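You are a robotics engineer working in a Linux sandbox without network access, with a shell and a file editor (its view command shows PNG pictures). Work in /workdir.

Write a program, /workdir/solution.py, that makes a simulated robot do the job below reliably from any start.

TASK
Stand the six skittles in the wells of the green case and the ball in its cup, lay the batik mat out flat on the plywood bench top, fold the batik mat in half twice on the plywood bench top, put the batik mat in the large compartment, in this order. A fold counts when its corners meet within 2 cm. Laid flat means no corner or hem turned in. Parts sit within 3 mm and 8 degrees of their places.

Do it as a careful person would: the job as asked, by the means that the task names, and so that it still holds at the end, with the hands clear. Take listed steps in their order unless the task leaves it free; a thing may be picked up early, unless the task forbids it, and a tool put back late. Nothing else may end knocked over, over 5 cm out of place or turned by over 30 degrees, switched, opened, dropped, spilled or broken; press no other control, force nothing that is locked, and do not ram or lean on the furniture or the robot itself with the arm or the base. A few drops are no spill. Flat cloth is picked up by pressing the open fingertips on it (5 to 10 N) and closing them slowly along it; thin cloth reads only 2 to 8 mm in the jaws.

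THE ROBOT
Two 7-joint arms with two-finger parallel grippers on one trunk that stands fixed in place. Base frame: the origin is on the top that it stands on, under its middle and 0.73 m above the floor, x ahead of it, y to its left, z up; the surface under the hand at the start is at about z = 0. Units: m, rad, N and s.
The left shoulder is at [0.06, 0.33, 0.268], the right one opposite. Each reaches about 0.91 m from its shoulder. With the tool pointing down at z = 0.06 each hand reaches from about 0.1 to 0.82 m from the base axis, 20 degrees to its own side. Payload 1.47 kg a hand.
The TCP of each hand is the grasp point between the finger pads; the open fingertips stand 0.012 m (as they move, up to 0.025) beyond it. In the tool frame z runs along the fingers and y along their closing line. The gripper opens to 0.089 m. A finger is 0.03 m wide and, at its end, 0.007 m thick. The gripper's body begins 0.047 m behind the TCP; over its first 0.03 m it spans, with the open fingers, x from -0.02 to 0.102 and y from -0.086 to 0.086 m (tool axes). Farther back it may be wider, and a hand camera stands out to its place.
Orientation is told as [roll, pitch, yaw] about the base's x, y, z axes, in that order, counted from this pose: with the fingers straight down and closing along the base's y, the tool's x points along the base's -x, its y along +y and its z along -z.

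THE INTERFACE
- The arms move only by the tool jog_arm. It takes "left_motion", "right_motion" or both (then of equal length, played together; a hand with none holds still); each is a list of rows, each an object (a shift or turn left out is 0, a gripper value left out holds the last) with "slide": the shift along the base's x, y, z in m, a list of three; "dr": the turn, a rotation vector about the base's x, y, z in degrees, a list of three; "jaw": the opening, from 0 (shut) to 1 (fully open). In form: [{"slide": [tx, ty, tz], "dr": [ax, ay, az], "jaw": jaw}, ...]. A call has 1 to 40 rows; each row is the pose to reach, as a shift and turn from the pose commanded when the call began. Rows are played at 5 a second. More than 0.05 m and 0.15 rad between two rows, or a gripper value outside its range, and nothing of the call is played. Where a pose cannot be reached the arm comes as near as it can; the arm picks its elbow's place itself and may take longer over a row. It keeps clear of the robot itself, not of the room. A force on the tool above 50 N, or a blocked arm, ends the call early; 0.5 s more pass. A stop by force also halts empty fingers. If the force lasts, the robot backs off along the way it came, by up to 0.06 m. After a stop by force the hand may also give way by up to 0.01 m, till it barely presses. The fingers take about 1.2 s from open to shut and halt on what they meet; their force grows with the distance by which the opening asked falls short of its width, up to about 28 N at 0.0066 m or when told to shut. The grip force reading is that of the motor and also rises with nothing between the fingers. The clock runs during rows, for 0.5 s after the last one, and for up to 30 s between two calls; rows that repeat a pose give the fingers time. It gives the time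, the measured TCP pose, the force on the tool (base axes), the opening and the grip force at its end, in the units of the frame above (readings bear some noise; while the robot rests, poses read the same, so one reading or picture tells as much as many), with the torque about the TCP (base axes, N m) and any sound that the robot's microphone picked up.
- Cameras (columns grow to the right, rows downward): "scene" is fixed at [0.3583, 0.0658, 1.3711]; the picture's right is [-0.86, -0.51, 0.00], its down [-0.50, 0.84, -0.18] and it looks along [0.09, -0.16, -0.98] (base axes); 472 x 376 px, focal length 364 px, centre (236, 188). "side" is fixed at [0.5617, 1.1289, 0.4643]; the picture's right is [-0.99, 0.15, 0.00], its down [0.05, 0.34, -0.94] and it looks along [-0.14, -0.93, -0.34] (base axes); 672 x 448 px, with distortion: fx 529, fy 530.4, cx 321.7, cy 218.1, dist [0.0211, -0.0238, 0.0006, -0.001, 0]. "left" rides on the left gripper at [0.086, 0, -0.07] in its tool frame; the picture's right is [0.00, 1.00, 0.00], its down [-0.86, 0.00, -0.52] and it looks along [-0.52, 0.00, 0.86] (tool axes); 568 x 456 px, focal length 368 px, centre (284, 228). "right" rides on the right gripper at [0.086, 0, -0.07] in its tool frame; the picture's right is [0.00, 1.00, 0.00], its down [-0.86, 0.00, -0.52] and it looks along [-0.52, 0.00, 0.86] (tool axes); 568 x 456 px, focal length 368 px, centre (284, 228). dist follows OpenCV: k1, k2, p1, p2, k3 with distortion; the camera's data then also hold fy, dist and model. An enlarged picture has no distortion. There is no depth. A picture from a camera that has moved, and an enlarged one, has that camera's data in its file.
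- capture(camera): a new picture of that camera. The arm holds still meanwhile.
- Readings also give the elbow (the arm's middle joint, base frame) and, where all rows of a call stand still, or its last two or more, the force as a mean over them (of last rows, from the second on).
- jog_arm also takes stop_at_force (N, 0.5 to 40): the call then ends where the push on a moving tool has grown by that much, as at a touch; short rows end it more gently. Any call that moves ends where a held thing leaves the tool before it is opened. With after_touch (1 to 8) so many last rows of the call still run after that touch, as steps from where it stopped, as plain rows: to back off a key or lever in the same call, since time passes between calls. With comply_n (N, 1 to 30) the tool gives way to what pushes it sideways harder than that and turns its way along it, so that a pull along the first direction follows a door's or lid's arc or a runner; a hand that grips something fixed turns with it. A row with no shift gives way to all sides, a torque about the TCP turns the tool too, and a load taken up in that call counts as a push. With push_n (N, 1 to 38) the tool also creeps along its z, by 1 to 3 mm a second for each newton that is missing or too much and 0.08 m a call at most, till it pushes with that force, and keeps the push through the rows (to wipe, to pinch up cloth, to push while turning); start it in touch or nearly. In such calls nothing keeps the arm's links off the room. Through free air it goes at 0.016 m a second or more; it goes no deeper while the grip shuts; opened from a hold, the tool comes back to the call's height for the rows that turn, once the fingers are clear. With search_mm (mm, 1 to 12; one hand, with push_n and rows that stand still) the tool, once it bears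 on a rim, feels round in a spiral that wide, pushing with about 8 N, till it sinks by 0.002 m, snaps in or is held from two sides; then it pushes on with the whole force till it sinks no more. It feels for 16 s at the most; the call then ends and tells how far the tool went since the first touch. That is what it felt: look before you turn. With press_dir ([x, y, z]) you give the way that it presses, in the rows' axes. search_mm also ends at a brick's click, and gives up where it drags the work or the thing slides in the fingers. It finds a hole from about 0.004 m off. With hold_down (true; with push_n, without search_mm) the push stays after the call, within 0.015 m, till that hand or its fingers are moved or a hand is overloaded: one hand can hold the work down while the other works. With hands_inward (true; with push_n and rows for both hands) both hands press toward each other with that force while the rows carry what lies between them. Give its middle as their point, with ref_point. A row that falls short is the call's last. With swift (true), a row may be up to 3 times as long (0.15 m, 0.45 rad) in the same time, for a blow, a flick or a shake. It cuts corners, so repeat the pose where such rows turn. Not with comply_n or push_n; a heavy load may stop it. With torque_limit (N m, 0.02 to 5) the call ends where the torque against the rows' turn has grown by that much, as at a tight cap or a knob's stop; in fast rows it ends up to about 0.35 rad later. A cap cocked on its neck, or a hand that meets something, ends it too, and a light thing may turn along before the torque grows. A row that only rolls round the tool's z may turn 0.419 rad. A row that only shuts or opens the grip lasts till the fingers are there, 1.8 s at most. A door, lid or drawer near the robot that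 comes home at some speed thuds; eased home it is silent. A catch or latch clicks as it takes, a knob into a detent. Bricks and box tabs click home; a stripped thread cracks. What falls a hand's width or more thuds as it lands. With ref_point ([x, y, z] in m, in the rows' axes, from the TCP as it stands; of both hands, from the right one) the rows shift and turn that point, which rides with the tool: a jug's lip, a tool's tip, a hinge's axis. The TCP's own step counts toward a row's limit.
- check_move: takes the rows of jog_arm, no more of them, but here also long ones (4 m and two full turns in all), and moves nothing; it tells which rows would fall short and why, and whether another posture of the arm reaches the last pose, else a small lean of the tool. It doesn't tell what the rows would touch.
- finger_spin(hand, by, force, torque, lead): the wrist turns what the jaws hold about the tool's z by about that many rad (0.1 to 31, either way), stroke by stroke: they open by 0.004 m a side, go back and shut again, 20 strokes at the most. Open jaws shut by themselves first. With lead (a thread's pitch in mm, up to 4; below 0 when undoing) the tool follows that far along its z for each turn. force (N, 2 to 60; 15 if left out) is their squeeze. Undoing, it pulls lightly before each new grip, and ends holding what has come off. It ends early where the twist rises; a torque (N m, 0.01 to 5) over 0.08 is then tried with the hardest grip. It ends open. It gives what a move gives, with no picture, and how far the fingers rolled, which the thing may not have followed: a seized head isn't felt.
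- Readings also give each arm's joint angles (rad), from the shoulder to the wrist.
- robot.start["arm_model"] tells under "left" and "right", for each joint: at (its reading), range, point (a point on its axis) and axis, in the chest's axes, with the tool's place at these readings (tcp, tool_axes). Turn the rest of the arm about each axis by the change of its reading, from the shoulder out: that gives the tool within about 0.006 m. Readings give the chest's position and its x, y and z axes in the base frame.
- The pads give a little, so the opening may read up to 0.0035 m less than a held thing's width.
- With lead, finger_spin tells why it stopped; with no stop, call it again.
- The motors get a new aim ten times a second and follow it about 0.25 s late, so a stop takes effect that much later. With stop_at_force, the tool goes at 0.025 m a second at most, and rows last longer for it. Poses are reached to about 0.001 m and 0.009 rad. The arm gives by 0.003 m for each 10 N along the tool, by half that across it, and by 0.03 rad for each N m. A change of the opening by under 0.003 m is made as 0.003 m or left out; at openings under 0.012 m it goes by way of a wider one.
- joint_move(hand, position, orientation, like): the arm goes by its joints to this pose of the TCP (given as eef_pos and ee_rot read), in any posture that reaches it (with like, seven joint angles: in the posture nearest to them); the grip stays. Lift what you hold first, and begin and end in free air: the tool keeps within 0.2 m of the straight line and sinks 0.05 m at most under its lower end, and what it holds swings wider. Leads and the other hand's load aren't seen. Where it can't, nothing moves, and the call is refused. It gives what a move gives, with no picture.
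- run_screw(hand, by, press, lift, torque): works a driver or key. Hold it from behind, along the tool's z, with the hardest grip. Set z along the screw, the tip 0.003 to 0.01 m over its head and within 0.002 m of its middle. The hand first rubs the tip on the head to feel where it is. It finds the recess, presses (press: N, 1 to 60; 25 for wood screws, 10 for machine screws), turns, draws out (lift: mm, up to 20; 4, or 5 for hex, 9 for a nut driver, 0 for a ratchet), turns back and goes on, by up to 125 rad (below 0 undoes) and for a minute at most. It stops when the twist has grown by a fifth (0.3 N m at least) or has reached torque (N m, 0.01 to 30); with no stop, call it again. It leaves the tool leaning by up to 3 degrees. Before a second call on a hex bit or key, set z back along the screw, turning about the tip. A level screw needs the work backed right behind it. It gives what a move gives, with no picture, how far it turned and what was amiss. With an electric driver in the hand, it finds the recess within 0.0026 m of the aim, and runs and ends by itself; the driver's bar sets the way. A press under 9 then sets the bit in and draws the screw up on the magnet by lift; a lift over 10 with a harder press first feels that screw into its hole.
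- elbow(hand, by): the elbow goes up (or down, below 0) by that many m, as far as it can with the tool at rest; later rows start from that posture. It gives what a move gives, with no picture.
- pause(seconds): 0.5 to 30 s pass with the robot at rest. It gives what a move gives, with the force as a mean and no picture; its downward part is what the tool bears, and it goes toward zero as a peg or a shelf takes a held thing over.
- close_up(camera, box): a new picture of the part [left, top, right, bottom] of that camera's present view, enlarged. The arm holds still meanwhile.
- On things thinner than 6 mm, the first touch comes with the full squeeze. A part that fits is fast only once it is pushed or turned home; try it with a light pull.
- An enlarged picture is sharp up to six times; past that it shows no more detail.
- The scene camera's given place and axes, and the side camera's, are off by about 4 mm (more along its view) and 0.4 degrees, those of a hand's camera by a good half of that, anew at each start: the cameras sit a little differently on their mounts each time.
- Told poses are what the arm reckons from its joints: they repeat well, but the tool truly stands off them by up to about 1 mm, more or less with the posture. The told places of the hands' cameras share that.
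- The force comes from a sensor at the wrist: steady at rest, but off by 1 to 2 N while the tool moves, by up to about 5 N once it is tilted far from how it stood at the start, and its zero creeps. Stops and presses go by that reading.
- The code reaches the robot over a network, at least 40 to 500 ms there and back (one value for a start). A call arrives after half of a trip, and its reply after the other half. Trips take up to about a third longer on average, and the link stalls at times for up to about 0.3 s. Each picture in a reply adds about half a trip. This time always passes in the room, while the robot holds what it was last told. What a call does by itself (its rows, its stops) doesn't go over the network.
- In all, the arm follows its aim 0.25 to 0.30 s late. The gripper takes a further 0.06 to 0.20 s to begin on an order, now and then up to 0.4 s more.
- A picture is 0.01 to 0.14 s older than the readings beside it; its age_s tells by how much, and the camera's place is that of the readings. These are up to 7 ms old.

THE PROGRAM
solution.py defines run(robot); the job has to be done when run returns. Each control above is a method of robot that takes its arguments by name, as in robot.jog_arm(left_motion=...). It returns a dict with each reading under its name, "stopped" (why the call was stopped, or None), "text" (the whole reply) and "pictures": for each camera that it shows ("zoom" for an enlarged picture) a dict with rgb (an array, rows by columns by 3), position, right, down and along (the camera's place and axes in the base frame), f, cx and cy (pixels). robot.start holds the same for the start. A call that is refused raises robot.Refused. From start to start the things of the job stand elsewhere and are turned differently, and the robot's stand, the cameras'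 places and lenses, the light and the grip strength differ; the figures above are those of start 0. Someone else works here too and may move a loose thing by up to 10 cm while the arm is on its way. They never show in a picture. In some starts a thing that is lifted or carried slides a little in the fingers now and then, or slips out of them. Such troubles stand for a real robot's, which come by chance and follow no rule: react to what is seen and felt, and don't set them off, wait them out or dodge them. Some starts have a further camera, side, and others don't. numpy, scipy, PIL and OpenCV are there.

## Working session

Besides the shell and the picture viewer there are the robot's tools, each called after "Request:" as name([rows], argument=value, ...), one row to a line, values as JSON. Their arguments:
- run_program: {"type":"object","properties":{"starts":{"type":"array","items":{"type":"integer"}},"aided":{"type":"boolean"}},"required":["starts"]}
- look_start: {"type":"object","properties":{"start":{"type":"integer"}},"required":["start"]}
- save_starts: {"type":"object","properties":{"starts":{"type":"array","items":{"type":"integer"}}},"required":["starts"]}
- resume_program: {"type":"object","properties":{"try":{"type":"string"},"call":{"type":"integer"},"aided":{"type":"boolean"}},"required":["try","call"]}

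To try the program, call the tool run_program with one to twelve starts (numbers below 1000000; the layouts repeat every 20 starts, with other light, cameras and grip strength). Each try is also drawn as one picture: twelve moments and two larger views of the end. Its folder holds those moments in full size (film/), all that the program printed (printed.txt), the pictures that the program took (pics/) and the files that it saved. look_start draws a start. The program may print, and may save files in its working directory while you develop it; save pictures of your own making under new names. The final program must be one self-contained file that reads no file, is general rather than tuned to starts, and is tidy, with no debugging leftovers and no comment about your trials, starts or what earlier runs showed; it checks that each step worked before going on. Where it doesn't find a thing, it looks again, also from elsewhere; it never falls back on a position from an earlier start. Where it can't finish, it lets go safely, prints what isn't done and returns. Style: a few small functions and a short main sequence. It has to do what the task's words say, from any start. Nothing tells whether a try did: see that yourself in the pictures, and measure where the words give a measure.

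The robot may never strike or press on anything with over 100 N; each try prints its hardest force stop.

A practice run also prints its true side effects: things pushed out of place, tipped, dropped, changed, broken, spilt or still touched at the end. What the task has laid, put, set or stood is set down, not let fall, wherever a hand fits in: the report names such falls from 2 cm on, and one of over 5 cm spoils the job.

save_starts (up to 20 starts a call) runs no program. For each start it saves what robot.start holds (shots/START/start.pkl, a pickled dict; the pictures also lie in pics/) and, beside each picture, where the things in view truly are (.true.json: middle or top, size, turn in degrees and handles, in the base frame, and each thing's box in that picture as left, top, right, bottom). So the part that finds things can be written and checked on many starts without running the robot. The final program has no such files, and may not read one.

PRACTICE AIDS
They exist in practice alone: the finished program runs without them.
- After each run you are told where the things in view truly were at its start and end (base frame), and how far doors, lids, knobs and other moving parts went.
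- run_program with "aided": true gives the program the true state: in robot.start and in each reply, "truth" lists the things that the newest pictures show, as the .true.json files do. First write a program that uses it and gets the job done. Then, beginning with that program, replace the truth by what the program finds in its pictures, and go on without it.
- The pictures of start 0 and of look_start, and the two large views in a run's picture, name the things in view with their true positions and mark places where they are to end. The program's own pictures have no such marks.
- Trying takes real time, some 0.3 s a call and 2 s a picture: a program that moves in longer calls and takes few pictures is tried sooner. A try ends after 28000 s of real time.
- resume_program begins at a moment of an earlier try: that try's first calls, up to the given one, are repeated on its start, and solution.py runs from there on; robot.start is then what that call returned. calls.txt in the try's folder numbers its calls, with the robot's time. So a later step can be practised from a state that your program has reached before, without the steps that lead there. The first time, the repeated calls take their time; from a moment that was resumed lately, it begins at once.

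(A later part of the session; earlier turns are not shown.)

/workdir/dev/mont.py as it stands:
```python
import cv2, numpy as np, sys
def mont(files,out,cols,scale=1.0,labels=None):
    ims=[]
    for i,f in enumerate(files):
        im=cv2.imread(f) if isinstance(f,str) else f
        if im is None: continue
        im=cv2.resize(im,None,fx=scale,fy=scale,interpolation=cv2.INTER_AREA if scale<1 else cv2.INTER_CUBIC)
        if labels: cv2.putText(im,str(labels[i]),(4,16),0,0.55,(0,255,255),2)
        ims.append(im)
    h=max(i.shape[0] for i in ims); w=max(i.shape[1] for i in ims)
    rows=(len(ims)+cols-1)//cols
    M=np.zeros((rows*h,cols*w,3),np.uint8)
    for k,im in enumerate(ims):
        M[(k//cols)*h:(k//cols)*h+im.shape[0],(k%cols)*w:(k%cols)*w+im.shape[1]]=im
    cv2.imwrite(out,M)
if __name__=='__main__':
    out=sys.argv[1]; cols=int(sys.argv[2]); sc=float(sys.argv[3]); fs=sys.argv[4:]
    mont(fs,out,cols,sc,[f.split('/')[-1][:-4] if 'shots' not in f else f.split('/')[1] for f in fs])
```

View /workdir/dev/m1.png

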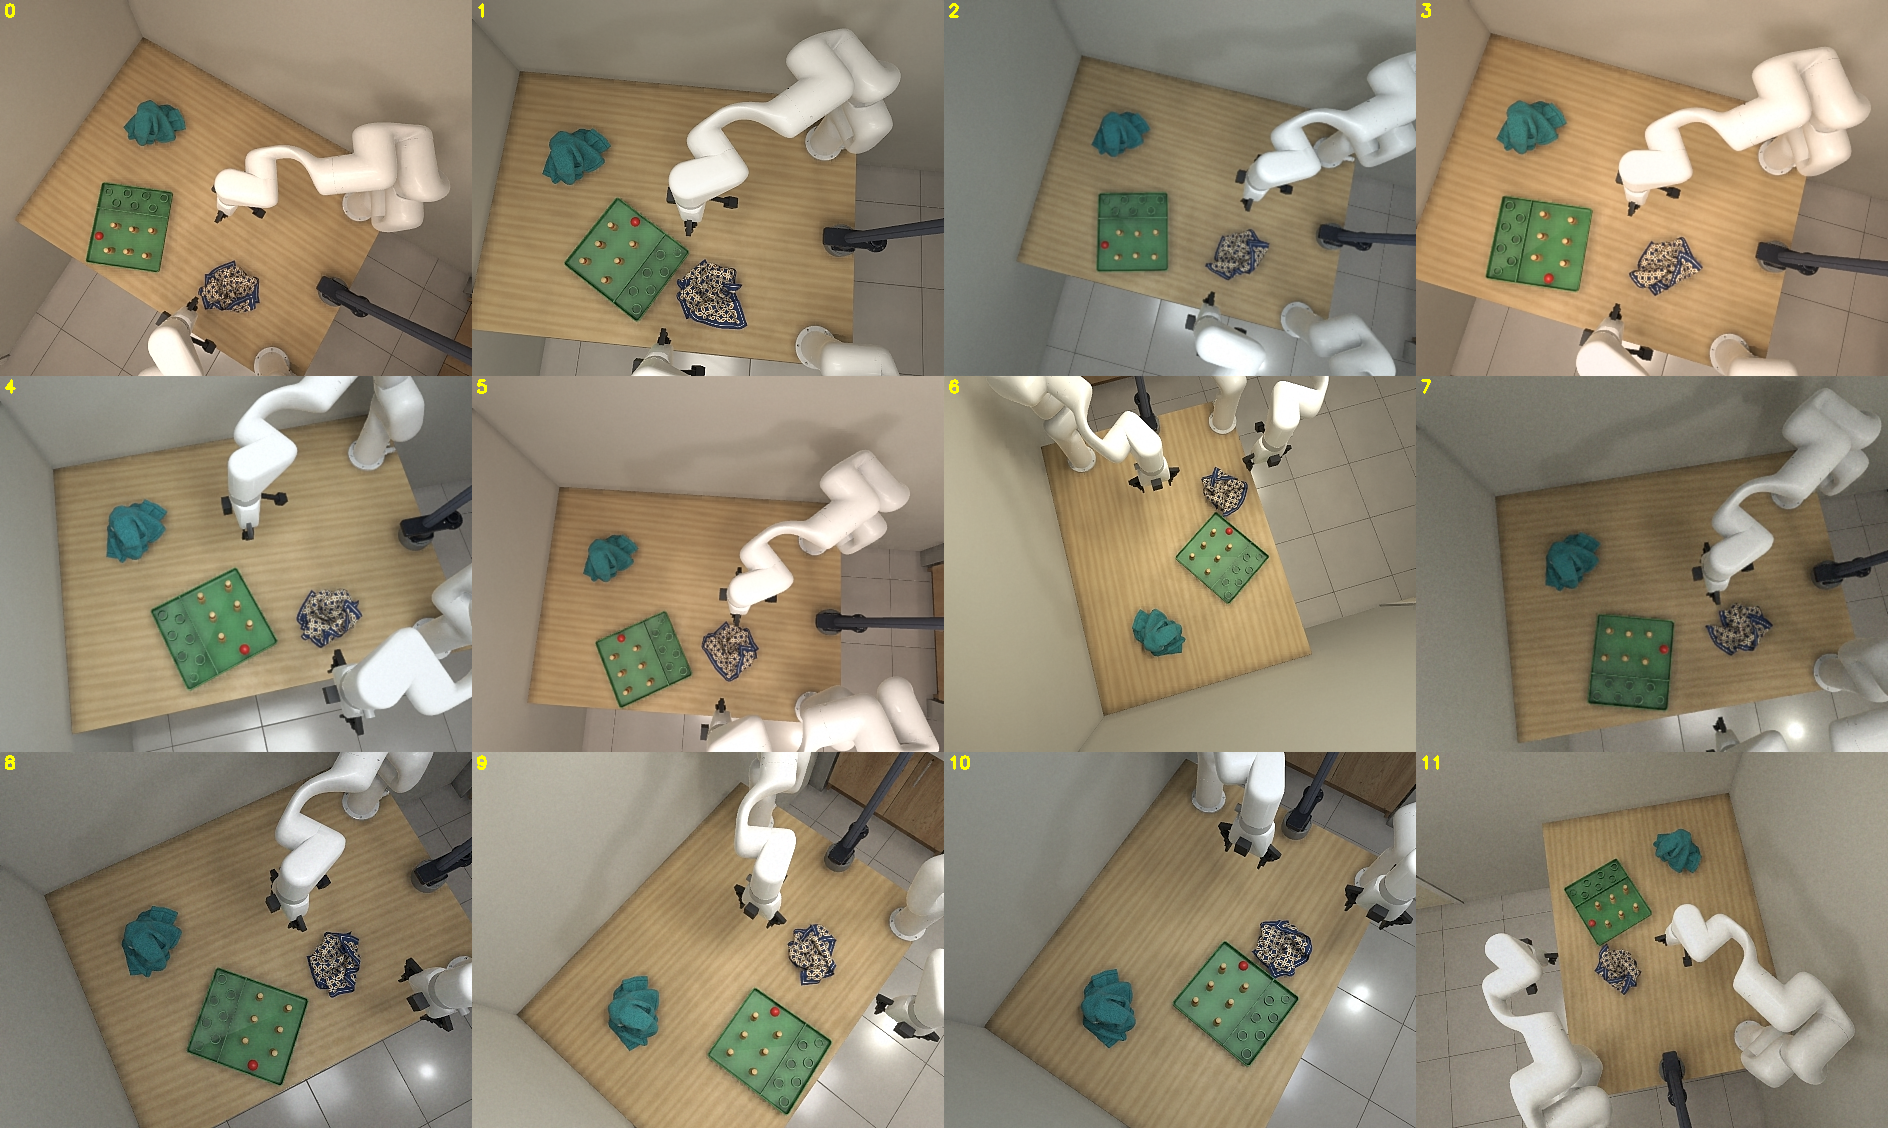

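View /workdir/dev/m2.png

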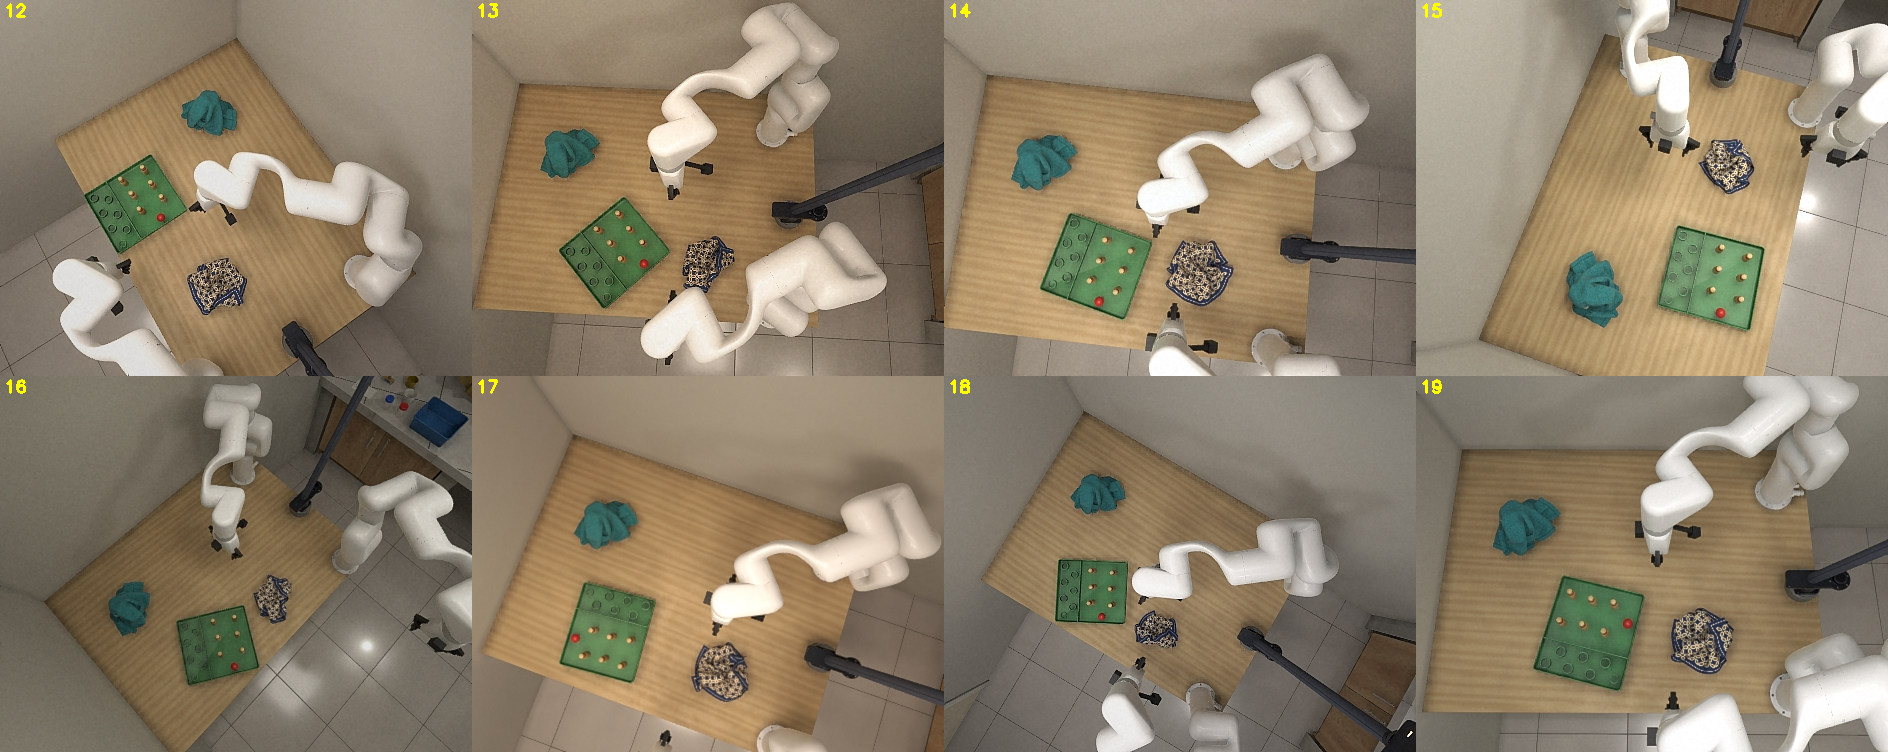

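```bash
cd /workdir; python3 -c "
import json,pickle,numpy as np,os
for s in range(20):
    t=json.load(open(f'shots/{s}/pics/000_scene.true.json'))['things']
    d=pickle.load(open(f'shots/{s}/start.pkl','rb'))
    c=[x for x in t if 'case' in x['name']][0]; m=[x for x in t if 'mat' in x['name']][0]; b=[x for x in t if 'bench' in x['name']][0]
    lc=[x for x in t if 'large' in x['name']][0]
    print(s,'case',c['centre'],c['size'],c['yaw'],'mat',m['centre'],m['top_z'],m['lies_open'],'bench',b['top'],b['size'],b['yaw'], list(d['pictures']))
    a=np.radians(c['yaw']);R=np.array([[np.cos(a),np.sin(a)],[-np.sin(a),np.cos(a)]])
    print('    ',[list(np.round(R@(np.array(x['centre'][:2])-c['centre'][:2]),3).tolist()) for x in t if 'skittle' in x['name'] or 'ball' in x['name']], np.round(R@(np.array(lc['top'][:2])-c['centre'][:2]),3), lc['size'])
    print('    ',m['own_corners'], d['left_eef_pos'],d['right_eef_pos'],d['left_joint angles'],d['right_joint angles'], d['chest position'])
    p=d['pictures']['scene']; print('    ',p['position'],p['f'],p['rgb'].shape, d['pictures']['left']['f'],d['pictures']['right']['f'])
"
```

```text
0 case [0.752, 0.179, 0.012] [0.27, 0.3, 0.024] 23.0 mat [0.32, 0.183, 0.023] 0.079 0.24 bench [0.546, -0.058, 0.0] [1.18, 0.86] -180.0 ['scene', 'right', 'left', 'side']
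     [[0.105, 0.05], [-0.09, 0.006], [-0.023, 0.011], [0.045, 0.005], [-0.085, 0.096], [-0.017, 0.09], [0.051, 0.095]] [0.    0.049] [0.26, 0.194]
     [[0.356, 0.086, 0.001], [0.202, 0.17, 0.005], [0.237, 0.152, 0.013], [0.426, 0.185, 0.001]] [0.3946, 0.3026, 0.2839] [0.4579, -0.0676, 0.2584] [1.344, -0.923, -0.869, 2.286, -0.654, 1.564, -2.41] [0.487, 0.003, 0.096, 1.948, 0.0, 1.189, -2.559] [-0.0, -0.0002, 0.2681]
     [0.3583 0.0658 1.3711] 364.3 (376, 472, 3) 368.1 368.1
1 case [0.67, 0.118, 0.012] [0.27, 0.3, 0.024] -121.0 mat [0.402, 0.193, 0.02] 0.066 0.28 bench [0.546, -0.058, 0.0] [1.18, 0.86] -180.0 ['scene', 'right', 'left', 'side']
     [[0.105, 0.05], [-0.091, 0.005], [-0.022, 0.01], [0.046, 0.005], [-0.085, 0.095], [-0.017, 0.09], [0.051, 0.095]] [-0.     0.049] [0.26, 0.194]
     [[0.424, 0.097, 0.001], [0.299, 0.166, 0.007], [0.273, 0.288, 0.001], [0.489, 0.212, 0.003]] [0.5016, 0.3728, 0.2398] [0.4624, -0.0176, 0.3176] [1.525, -0.75, -1.3, 2.058, -0.731, 1.389, -2.66] [0.44, 0.106, 0.236, 1.66, -0.026, 1.379, -2.463] [-0.0001, -0.0, 0.2682]
     [0.4017 0.1699 1.3564] 417.3 (376, 472, 3) 368.1 368.1
2 case [0.739, 0.164, 0.012] [0.27, 0.3, 0.024] 15.0 mat [0.324, 0.147, 0.021] 0.064 0.24 bench [0.546, -0.058, 0.0] [1.18, 0.86] -180.0 ['scene', 'right', 'left', 'side']
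     [[0.105, 0.049], [-0.09, 0.005], [-0.022, 0.01], [0.046, 0.005], [-0.084, 0.096], [-0.016, 0.09], [0.051, 0.095]] [0.001 0.049] [0.26, 0.194]
     [[0.401, 0.094, 0.001], [0.233, 0.108, 0.004], [0.307, 0.098, 0.045], [0.437, 0.228, 0.001]] [0.4318, 0.3571, 0.3006] [0.388, -0.0542, 0.3052] [1.061, -0.634, -0.866, 2.162, -0.473, 1.44, -2.775] [0.625, -0.173, 0.068, 2.004, 0.012, 1.309, -2.452] [-0.0002, -0.0001, 0.2678]
     [0.5543 0.1682 1.3644] 347.9 (376, 472, 3) 368.1 368.1
3 case [0.736, 0.163, 0.012] [0.27, 0.3, 0.024] 98.0 mat [0.325, 0.119, 0.024] 0.066 0.22 bench [0.546, -0.058, 0.0] [1.18, 0.86] -180.0 ['scene', 'right', 'left', 'side']
     [[0.106, 0.049], [-0.09, 0.006], [-0.022, 0.01], [0.046, 0.005], [-0.084, 0.096], [-0.016, 0.09], [0.052, 0.095]] [0.001 0.048] [0.26, 0.194]
     [[0.391, 0.056, 0.001], [0.235, 0.086, 0.001], [0.296, 0.063, 0.032], [0.433, 0.178, 0.001]] [0.4238, 0.3224, 0.2911] [0.4589, -0.0601, 0.2459] [1.325, -0.824, -0.93, 2.197, -0.632, 1.525, -2.524] [0.499, 0.028, 0.096, 1.955, -0.003, 1.157, -2.545] [0.0001, 0.0002, 0.2681]
     [0.3747 0.1146 1.3647] 410.6 (376, 472, 3) 368.1 368.1
4 case [0.697, 0.163, 0.012] [0.27, 0.3, 0.024] 106.0 mat [0.346, 0.2, 0.026] 0.077 0.21 bench [0.546, -0.058, 0.0] [1.18, 0.86] -180.0 ['scene', 'right', 'left', 'side']
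     [[0.105, 0.051], [-0.09, 0.005], [-0.022, 0.009], [0.046, 0.005], [-0.085, 0.094], [-0.017, 0.09], [0.051, 0.096]] [0.    0.049] [0.26, 0.194]
     [[0.374, 0.107, 0.001], [0.243, 0.173, 0.016], [0.29, 0.169, 0.051], [0.44, 0.221, 0.001]] [0.4441, 0.4238, 0.3163] [0.5628, -0.0499, 0.2674] [-0.463, -0.29, 0.194, 2.079, 0.058, 1.347, 2.848] [0.117, 0.379, 0.492, 1.484, -0.185, 1.321, -2.519] [-0.0001, 0.0, 0.268]
     [0.6767 0.4189 1.3036] 428.1 (376, 472, 3) 368.1 368.1
5 case [0.713, 0.185, 0.012] [0.27, 0.3, 0.024] -62.0 mat [0.378, 0.125, 0.019] 0.066 0.27 bench [0.546, -0.058, 0.0] [1.18, 0.86] -180.0 ['scene', 'right', 'left', 'side']
     [[0.105, 0.049], [-0.09, 0.005], [-0.022, 0.01], [0.046, 0.005], [-0.084, 0.095], [-0.017, 0.09], [0.052, 0.095]] [-0.     0.049] [0.26, 0.194]
     [[0.401, 0.021, 0.001], [0.266, 0.122, 0.002], [0.347, 0.109, 0.033], [0.472, 0.089, 0.001]] [0.4173, 0.3338, 0.2701] [0.389, -0.0449, 0.3266] [-0.929, -0.59, 0.745, 2.3, 0.398, 1.316, 2.763] [0.637, -0.15, 0.07, 1.922, 0.012, 1.37, -2.435] [0.0001, -0.0, 0.2682]
     [0.4606 0.04   1.3851] 343.6 (376, 472, 3) 368.1 368.1
6 case [0.662, 0.142, 0.012] [0.27, 0.3, 0.024] 123.0 mat [0.382, 0.223, 0.024] 0.078 0.24 bench [0.546, -0.058, 0.0] [1.18, 0.86] -180.0 ['scene', 'right', 'left', 'side']
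     [[0.105, 0.05], [-0.09, 0.005], [-0.022, 0.01], [0.046, 0.005], [-0.085, 0.096], [-0.017, 0.09], [0.052, 0.094]] [0.001 0.049] [0.26, 0.194]
     [[0.395, 0.164, 0.001], [0.288, 0.248, 0.009], [0.334, 0.202, 0.045], [0.497, 0.197, 0.003]] [0.4069, 0.3375, 0.2705] [0.388, -0.051, 0.2911] [1.232, -0.874, -0.909, 2.297, -0.653, 1.497, -2.539] [0.62, -0.162, 0.079, 2.033, 0.014, 1.271, -2.449] [-0.0003, -0.0001, 0.2681]
     [ 0.8317 -0.0835  1.3395] 319.4 (376, 472, 3) 368.1 368.1
7 case [0.729, 0.181, 0.012] [0.27, 0.3, 0.024] 165.0 mat [0.335, 0.125, 0.023] 0.078 0.22 bench [0.546, -0.058, 0.0] [1.18, 0.86] -180.0 ['scene', 'right', 'left', 'side']
     [[0.104, 0.051], [-0.09, 0.004], [-0.022, 0.01], [0.046, 0.005], [-0.086, 0.094], [-0.018, 0.089], [0.05, 0.095]] [-0.001  0.049] [0.26, 0.194]
     [[0.357, 0.07, 0.001], [0.234, 0.123, 0.002], [0.301, 0.097, 0.042], [0.459, 0.107, 0.003]] [0.5049, 0.433, 0.2382] [0.462, -0.0242, 0.2933] [-0.37, -0.047, 0.14, 2.065, 0.007, 1.124, 2.908] [0.51, 0.089, 0.147, 1.749, -0.012, 1.304, -2.482] [-0.0, 0.0001, 0.2681]
     [0.6509 0.1233 1.3844] 390.3 (376, 472, 3) 368.1 368.1
8 case [0.733, 0.167, 0.012] [0.27, 0.3, 0.024] 45.0 mat [0.406, 0.116, 0.022] 0.076 0.21 bench [0.546, -0.058, 0.0] [1.18, 0.86] -180.0 ['scene', 'right', 'left', 'side']
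     [[0.105, 0.05], [-0.09, 0.006], [-0.022, 0.011], [0.046, 0.005], [-0.084, 0.095], [-0.016, 0.09], [0.052, 0.095]] [0.001 0.049] [0.26, 0.194]
     [[0.473, 0.056, 0.001], [0.313, 0.05, 0.022], [0.36, 0.042, 0.047], [0.457, 0.191, 0.001]] [0.3663, 0.283, 0.3386] [0.5257, -0.0546, 0.2742] [1.115, -0.782, -0.63, 2.218, -0.424, 1.593, -2.519] [0.154, 0.237, 0.435, 1.637, -0.103, 1.292, -2.536] [-0.0001, -0.0002, 0.2681]
     [0.7776 0.1781 1.3438] 433.7 (376, 472, 3) 368.1 368.1
9 case [0.706, 0.209, 0.012] [0.27, 0.3, 0.024] -177.0 mat [0.361, 0.127, 0.021] 0.068 0.22 bench [0.546, -0.058, 0.0] [1.18, 0.86] -180.0 ['scene', 'right', 'left', 'side']
     [[0.104, 0.051], [-0.091, 0.005], [-0.022, 0.01], [0.045, 0.006], [-0.086, 0.095], [-0.018, 0.09], [0.05, 0.096]] [-0.     0.048] [0.26, 0.194]
     [[0.419, 0.076, 0.002], [0.281, 0.091, 0.003], [0.323, 0.128, 0.052], [0.474, 0.17, 0.001]] [0.4756, 0.4023, 0.2607] [0.4582, -0.0624, 0.2501] [-0.967, -0.244, 0.728, 2.135, 0.175, 1.197, 2.824] [0.496, 0.019, 0.096, 1.953, -0.002, 1.169, -2.552] [-0.0, 0.0, 0.268]
     [0.889  0.111  1.3243] 401.2 (376, 472, 3) 368.1 368.1
10 case [0.667, 0.127, 0.012] [0.27, 0.3, 0.024] 172.0 mat [0.438, 0.165, 0.021] 0.068 0.22 bench [0.546, -0.058, 0.0] [1.18, 0.86] -180.0 ['scene', 'right', 'left', 'side']
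     [[0.105, 0.05], [-0.09, 0.005], [-0.022, 0.01], [0.046, 0.004], [-0.085, 0.094], [-0.018, 0.089], [0.05, 0.095]] [0.    0.049] [0.26, 0.194]
     [[0.494, 0.091, 0.001], [0.332, 0.145, 0.001], [0.384, 0.111, 0.019], [0.538, 0.197, 0.001]] [0.3588, 0.2931, 0.3174] [0.3878, -0.0525, 0.345] [1.107, -0.843, -0.646, 2.299, -0.466, 1.574, -2.499] [0.621, -0.168, 0.073, 1.885, 0.012, 1.422, -2.45] [-0.0, -0.0001, 0.2681]
     [0.9423 0.0817 1.3104] 414.9 (376, 472, 3) 368.1 368.1
11 case [0.716, 0.14, 0.012] [0.27, 0.3, 0.024] 112.0 mat [0.422, 0.143, 0.022] 0.075 0.2 bench [0.546, -0.058, 0.0] [1.18, 0.86] -180.0 ['scene', 'right', 'left', 'side']
     [[0.105, 0.049], [-0.09, 0.005], [-0.022, 0.01], [0.046, 0.005], [-0.084, 0.096], [-0.017, 0.09], [0.051, 0.095]] [0.    0.048] [0.26, 0.194]
     [[0.476, 0.079, 0.001], [0.336, 0.08, 0.002], [0.38, 0.086, 0.047], [0.533, 0.174, 0.022]] [0.4497, 0.3733, 0.2962] [0.4516, -0.1014, 0.2612] [-1.037, -0.436, 0.771, 2.135, 0.309, 1.339, 2.754] [0.527, -0.073, 0.002, 2.028, 0.0, 1.187, -2.613] [-0.0001, -0.0001, 0.2678]
     [0.2453 0.0301 1.3504] 326.0 (376, 472, 3) 368.1 368.1
12 case [0.732, 0.229, 0.012] [0.27, 0.3, 0.024] -179.0 mat [0.312, 0.123, 0.021] 0.072 0.25 bench [0.546, -0.058, 0.0] [1.18, 0.86] -180.0 ['scene', 'right', 'left', 'side']
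     [[0.105, 0.05], [-0.09, 0.005], [-0.022, 0.01], [0.046, 0.005], [-0.085, 0.095], [-0.017, 0.09], [0.051, 0.095]] [-0.     0.048] [0.26, 0.194]
     [[0.368, 0.044, 0.001], [0.203, 0.102, 0.001], [0.266, 0.074, 0.023], [0.36, 0.186, 0.001]] [0.4827, 0.3681, 0.2711] [0.5225, -0.0141, 0.242] [-1.049, -0.281, 0.866, 2.098, 0.223, 1.237, 2.864] [0.194, 0.328, 0.48, 1.62, -0.157, 1.232, -2.436] [0.0001, 0.0, 0.2682]
     [0.2597 0.0746 1.3562] 362.1 (376, 472, 3) 368.1 368.1
13 case [0.62, 0.161, 0.012] [0.27, 0.3, 0.024] 134.0 mat [0.291, 0.184, 0.025] 0.089 0.21 bench [0.496, -0.058, 0.0] [1.18, 0.86] -180.0 ['scene', 'right', 'left', 'side']
     [[0.104, 0.051], [-0.091, 0.004], [-0.022, 0.01], [0.046, 0.006], [-0.086, 0.094], [-0.018, 0.09], [0.051, 0.096]] [-0.     0.049] [0.26, 0.194]
     [[0.359, 0.123, 0.001], [0.198, 0.16, 0.002], [0.248, 0.12, 0.007], [0.355, 0.248, 0.001]] [0.367, 0.3663, 0.3086] [0.3899, -0.0355, 0.3224] [-0.944, -0.742, 0.583, 2.318, 0.382, 1.484, 2.616] [0.642, -0.127, 0.08, 1.909, 0.01, 1.36, -2.421] [0.0001, 0.0001, 0.2678]
     [0.2757 0.2664 1.3286] 364.4 (376, 472, 3) 368.1 368.1
14 case [0.658, 0.127, 0.012] [0.27, 0.3, 0.024] 77.0 mat [0.33, 0.1, 0.02] 0.069 0.29 bench [0.546, -0.058, 0.0] [1.18, 0.86] -180.0 ['scene', 'right', 'left', 'side']
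     [[0.105, 0.05], [-0.09, 0.006], [-0.022, 0.01], [0.046, 0.005], [-0.085, 0.095], [-0.017, 0.091], [0.052, 0.095]] [0.    0.048] [0.26, 0.194]
     [[0.382, 0.012, 0.001], [0.222, 0.072, 0.007], [0.205, 0.085, 0.027], [0.413, 0.149, 0.001]] [0.3878, 0.2526, 0.327] [0.4587, -0.0685, 0.2392] [1.426, -0.82, -0.787, 2.175, -0.55, 1.609, -2.339] [0.496, 0.016, 0.084, 1.991, 0.0, 1.134, -2.56] [0.0, 0.0002, 0.2679]
     [0.3932 0.0242 1.3795] 400.6 (376, 472, 3) 368.1 368.1
15 case [0.739, 0.152, 0.012] [0.27, 0.3, 0.024] 3.0 mat [0.35, 0.105, 0.021] 0.067 0.23 bench [0.546, -0.058, 0.0] [1.18, 0.86] -180.0 ['scene', 'right', 'left', 'side']
     [[0.106, 0.05], [-0.09, 0.006], [-0.021, 0.01], [0.046, 0.005], [-0.084, 0.096], [-0.016, 0.09], [0.052, 0.094]] [0.001 0.049] [0.26, 0.194]
     [[0.367, 0.006, 0.001], [0.238, 0.117, 0.002], [0.309, 0.102, 0.033], [0.445, 0.123, 0.001]] [0.3737, 0.3235, 0.3176] [0.4545, -0.091, 0.2745] [1.337, -1.021, -0.785, 2.241, -0.656, 1.719, -2.398] [0.447, -0.056, 0.096, 1.969, 0.005, 1.227, -2.601] [0.0002, -0.0001, 0.2679]
     [8.9530e-01 1.0000e-03 1.3218e+00] 393.4 (376, 472, 3) 368.1 368.1
16 case [0.733, 0.18, 0.012] [0.27, 0.3, 0.024] 58.0 mat [0.419, 0.215, 0.023] 0.078 0.21 bench [0.546, -0.058, 0.0] [1.18, 0.86] -180.0 ['scene', 'right', 'left', 'side']
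     [[0.104, 0.05], [-0.09, 0.004], [-0.022, 0.01], [0.046, 0.005], [-0.086, 0.094], [-0.017, 0.09], [0.05, 0.095]] [-0.001  0.048] [0.26, 0.194]
     [[0.465, 0.133, 0.001], [0.317, 0.208, 0.001], [0.363, 0.159, 0.018], [0.489, 0.274, 0.001]] [0.2488, 0.6833, 0.3451] [0.4618, -0.0329, 0.2421] [-1.634, -0.3, 0.468, 1.976, 0.134, 1.436, 1.937] [0.353, 0.094, 0.297, 1.892, -0.031, 1.159, -2.482] [-0.0001, 0.0002, 0.268]
     [0.7733 0.3365 1.4478] 332.2 (376, 472, 3) 368.1 368.1
17 case [0.738, 0.163, 0.012] [0.27, 0.3, 0.024] 5.0 mat [0.315, 0.153, 0.022] 0.07 0.26 bench [0.546, -0.058, 0.0] [1.18, 0.86] -180.0 ['scene', 'right', 'left', 'side']
     [[0.106, 0.049], [-0.09, 0.005], [-0.022, 0.01], [0.046, 0.004], [-0.084, 0.096], [-0.016, 0.09], [0.051, 0.095]] [0.    0.048] [0.26, 0.194]
     [[0.403, 0.094, 0.001], [0.245, 0.078, 0.02], [0.287, 0.129, 0.07], [0.408, 0.211, 0.014]] [0.4222, 0.405, 0.2501] [0.3891, -0.0451, 0.3095] [-0.504, -0.367, 0.269, 2.33, 0.101, 1.166, 2.848] [0.644, -0.152, 0.065, 1.972, 0.01, 1.319, -2.438] [-0.0, 0.0, 0.2679]
     [0.4185 0.0122 1.3909] 379.4 (376, 472, 3) 368.1 368.1
18 case [0.695, 0.176, 0.012] [0.27, 0.3, 0.024] 118.0 mat [0.365, 0.183, 0.025] 0.097 0.18 bench [0.546, -0.058, 0.0] [1.18, 0.86] -180.0 ['scene', 'right', 'left', 'side']
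     [[0.105, 0.05], [-0.09, 0.005], [-0.022, 0.01], [0.046, 0.005], [-0.085, 0.095], [-0.017, 0.089], [0.051, 0.095]] [-0.     0.049] [0.26, 0.194]
     [[0.421, 0.109, 0.001], [0.265, 0.171, 0.001], [0.332, 0.139, 0.013], [0.448, 0.226, 0.008]] [0.3653, 0.2842, 0.3375] [0.4626, -0.0189, 0.3227] [1.11, -0.785, -0.627, 2.225, -0.428, 1.593, -2.513] [0.48, 0.105, 0.188, 1.646, -0.019, 1.393, -2.468] [-0.0001, -0.0001, 0.2681]
     [ 0.3929 -0.0702  1.3899] 318.2 (376, 472, 3) 368.1 368.1
19 case [0.66, 0.146, 0.012] [0.27, 0.3, 0.024] 166.0 mat [0.325, 0.166, 0.021] 0.066 0.24 bench [0.546, -0.058, 0.0] [1.18, 0.86] -180.0 ['scene', 'right', 'left', 'side']
     [[0.105, 0.051], [-0.09, 0.004], [-0.022, 0.01], [0.046, 0.005], [-0.085, 0.094], [-0.017, 0.09], [0.051, 0.095]] [-0.001  0.048] [0.26, 0.194]
     [[0.402, 0.102, 0.001], [0.235, 0.114, 0.012], [0.305, 0.124, 0.04], [0.387, 0.237, 0.007]] [0.4259, 0.4111, 0.3131] [0.4594, -0.0567, 0.2491] [-0.515, -0.367, 0.248, 2.15, 0.091, 1.349, 2.84] [0.473, 0.035, 0.129, 1.941, -0.005, 1.168, -2.538] [-0.0001, 0.0003, 0.268]
     [0.4698 0.3347 1.336 ] 430.3 (376, 472, 3) 368.1 368.1
```

```bash
cd /workdir; python3 dev/mont.py dev/m1.png 3 1 $(ls shots/*/pics/000_side.png | head -9); python3 dev/mont.py dev/m2.png 4 0.85 $(for i in 0 1 2 3 4 5 6 7 8 9 10 11; do echo shots/$i/pics/000_left.png; done)
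```

```text
(no output)
```

View /workdir/dev/m1.png

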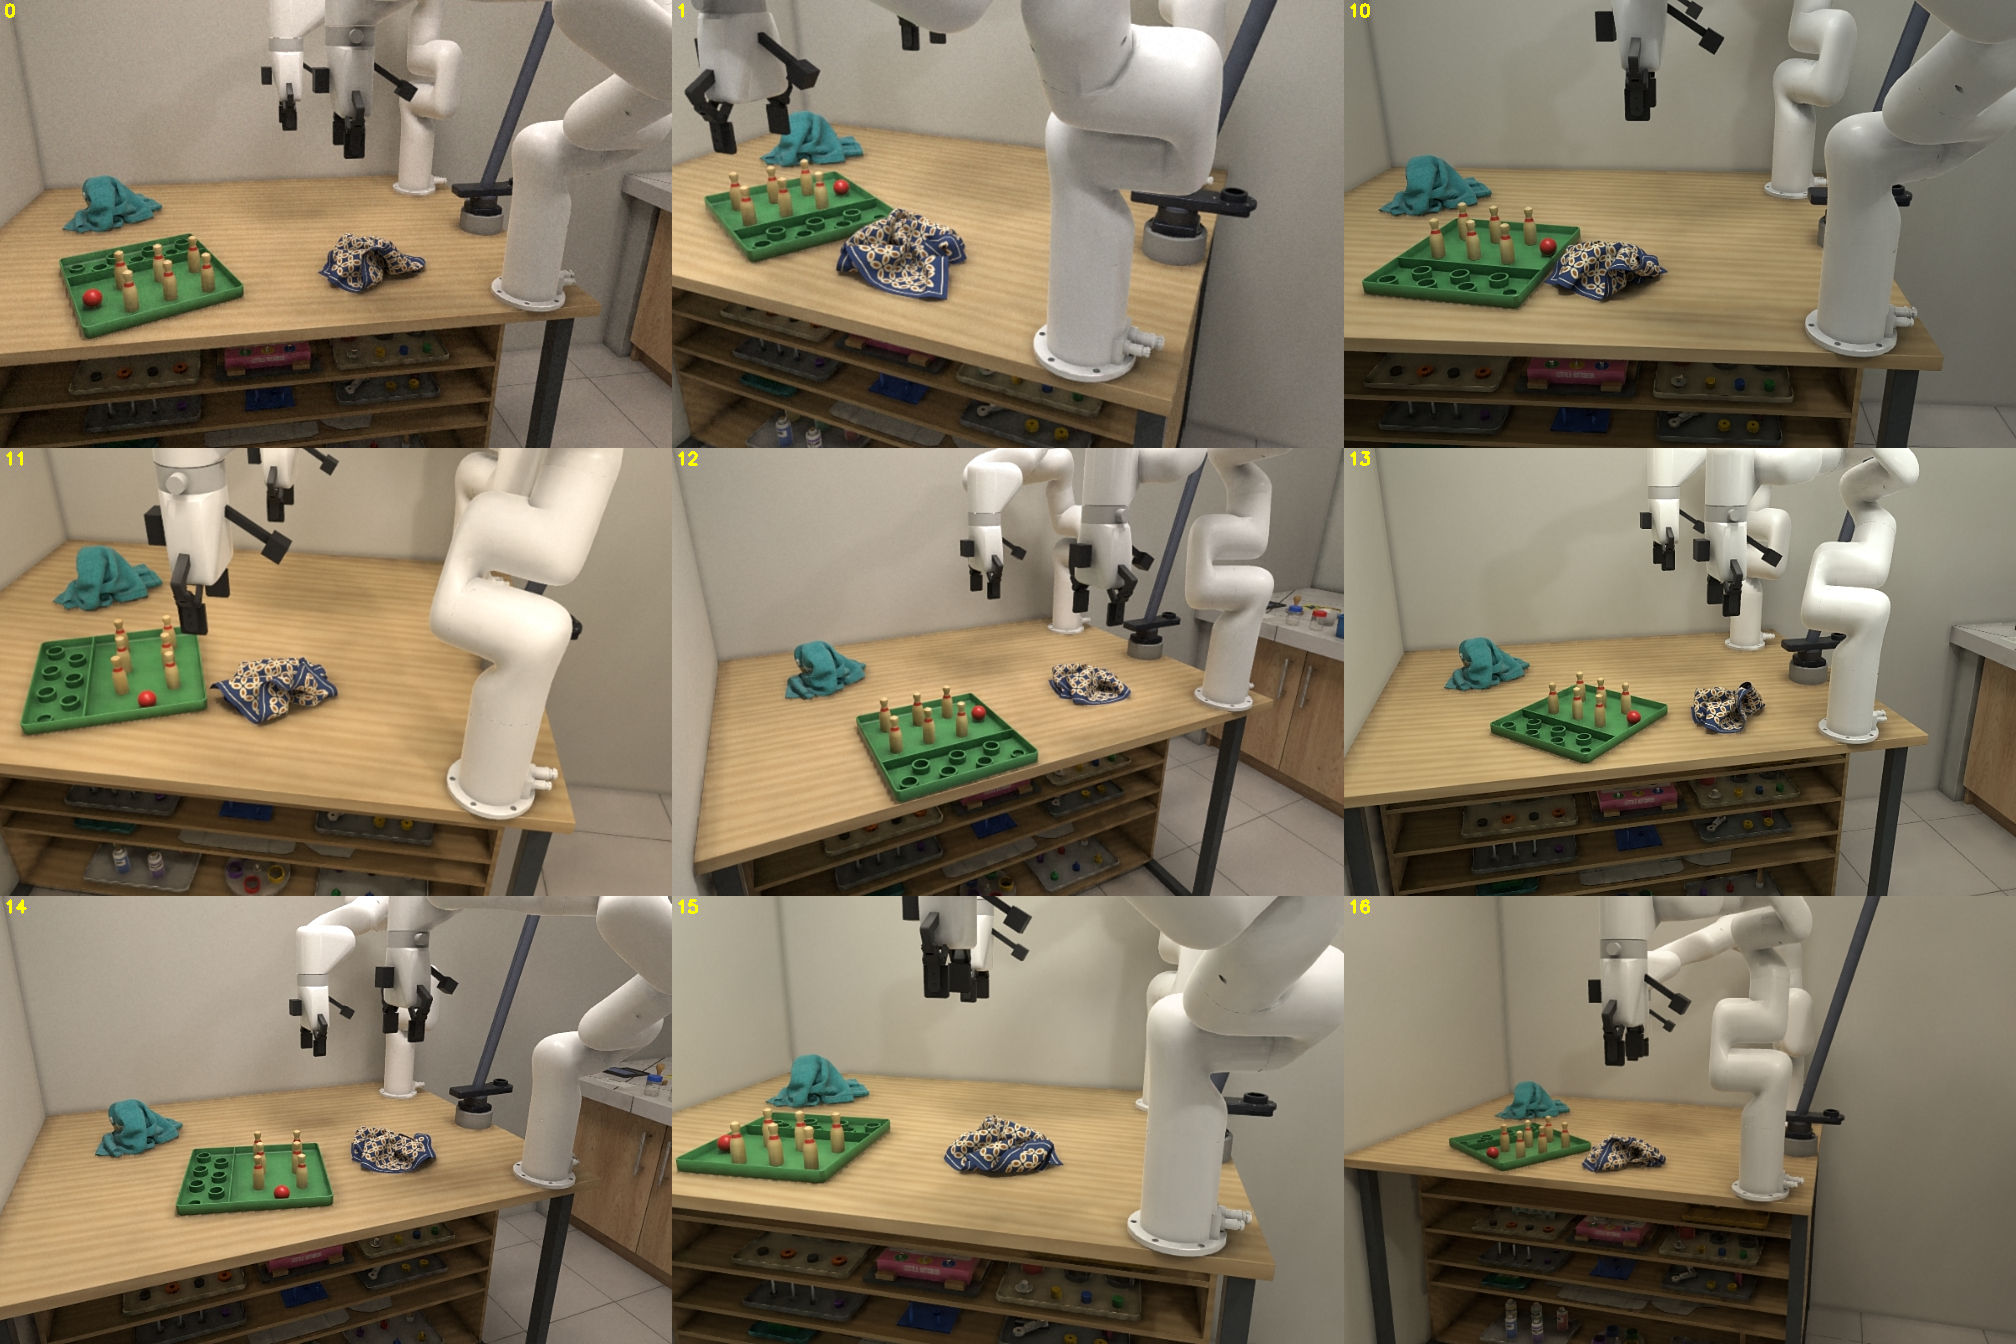

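View /workdir/dev/m2.png

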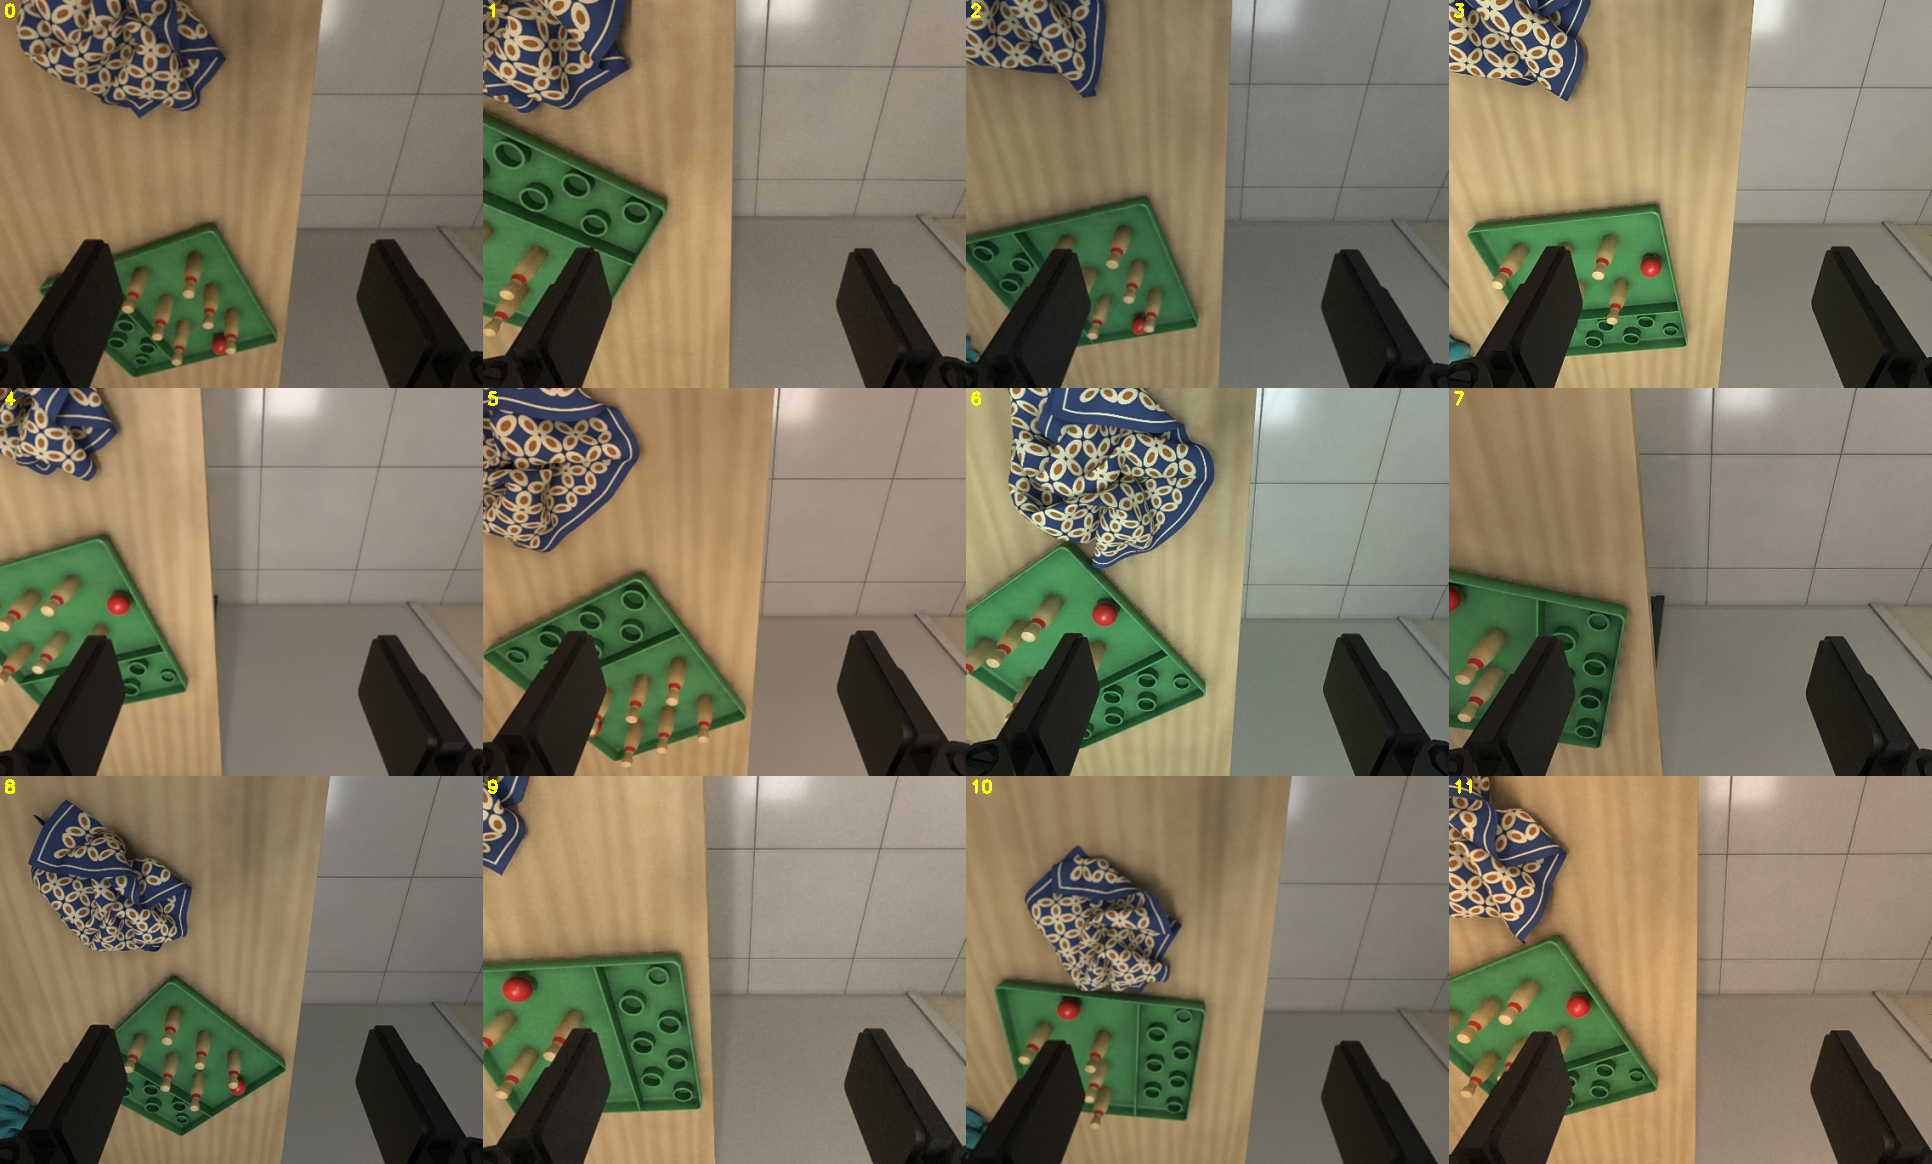

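```bash
cd /workdir; cat > dev/base0.py <<'E'
import time, pickle
import numpy as np, cv2
from scipy.spatial.transform import Rotation as Rot
R0=np.diag([-1.,1,-1])
def tool(yaw=0,tilt=0,az=0):
    "yaw about z, then lean the fingers by tilt toward azimuth az (deg)"
    a=np.radians(az)
    return Rot.from_rotvec(np.radians(tilt)*np.array([np.sin(a),-np.cos(a),0])).as_matrix()@Rot.from_euler('z',yaw,degrees=True).as_matrix()@R0
class Bot:
    def __init__(s,robot):
        s.r=robot; s.last=robot.start; s.log=[]
    def pose(s,h):
        return np.array(s.last[h+'_eef_pos']),Rot.from_euler('xyz',s.last[h+'_ee_rot']).as_matrix()@R0
    def call(s,name,**k):
        t=time.time(); r=getattr(s.r,name)(**k)
        if 'left_eef_pos' in r: s.last=r
        s.log.append((name,k,r))
        return r
    def go(s,step=0.04,turn=0.13,hold=0,jaw=None,**k):
        tg={h:k.pop(h) for h in ('left','right') if h in k}
        d={}
        n=1
        for h,(p,R) in tg.items():
            p0,Rc=s.pose(h)
            dp=np.zeros(3) if p is None else np.array(p)-p0
            dr=np.zeros(3) if R is None else Rot.from_matrix(R@Rc.T).as_rotvec()
            d[h]=(dp,dr); n=max(n,int(np.ceil(np.linalg.norm(dp)/step)),int(np.ceil(np.linalg.norm(dr)/turn)))
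        n=min(n,40-hold)
        for h,(dp,dr) in d.items():
            rows=[]
            for i in list(range(1,n+1))+[n]*hold:
                row={'slide':(dp*i/n).tolist(),'dr':np.degrees(dr*i/n).tolist()}
                if jaw is not None: row['jaw']=jaw
                rows.append(row)
            k[h+'_motion']=rows
        r=s.call('jog_arm',**k)
        for h in tg: print(' go',h,r[h+'_eef_pos'],r[h+'_ee_rot'],'F',r[h+'_ft_force'],'open',r[h+'_opening'],r[h+'_gripper_force'],'q',r[h+'_joint angles'],r['stopped'],'t',r['clock'],list(r.get('pictures',{})))
        return r
    def dump(s,name='log.pkl'):
        pickle.dump(s.log,open(name,'wb'))
E
cat dev/base0.py > solution.py; cat >> solution.py <<'E'
def run(robot):
    import os
    print(os.getcwd(), dir(robot))
    b=Bot(robot)
    r=b.go(left=([0.55,0.2,0.3],tool(0)),right=([0.35,-0.3,0.3],tool(0)))
    print(r['text']); print(r.keys())
    r=b.call('capture',camera='left'); print(r['text'], r.keys())
    b.go(left=([0.55,0.2,0.3],tool(-90)))
    b.go(left=([0.55,0.2,0.3],tool(-180)))
    b.go(left=([0.72,0.18,0.24],tool(-180,30,0)))
    b.call('capture',camera='left')
    b.go(left=([0.76,0.09,0.14],tool(-197,30,-17)))
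    b.call('capture',camera='left')
    r=b.call('close_up',camera='left',box=[184,128,384,328]); print(r['text'])
    b.go(left=([0.76,0.22,0.16],tool(-190,30,-10)))
    b.call('capture',camera='left')
    r=b.call('check_move',left_motion=[{'slide':[0.05,0,0]},{'slide':[0.1,0,0]},{'slide':[0.15,0,0]}]); print(r)
    b.go(left=([0.5,0.2,0.3],tool(-180,30,0)))
    b.go(left=([0.32,0.18,0.25],tool(-180,30,0)))
    b.call('capture',camera='left')
    b.call('capture',camera='side')
    r=b.call('close_up',camera='scene',box=[80,175,180,275]); print(r['text'])
    r=b.call('close_up',camera='side',box=[50,220,250,345]); print(r['text'])
    print(r.get('truth'))
    b.dump()
E
```

```text
(no output)
```

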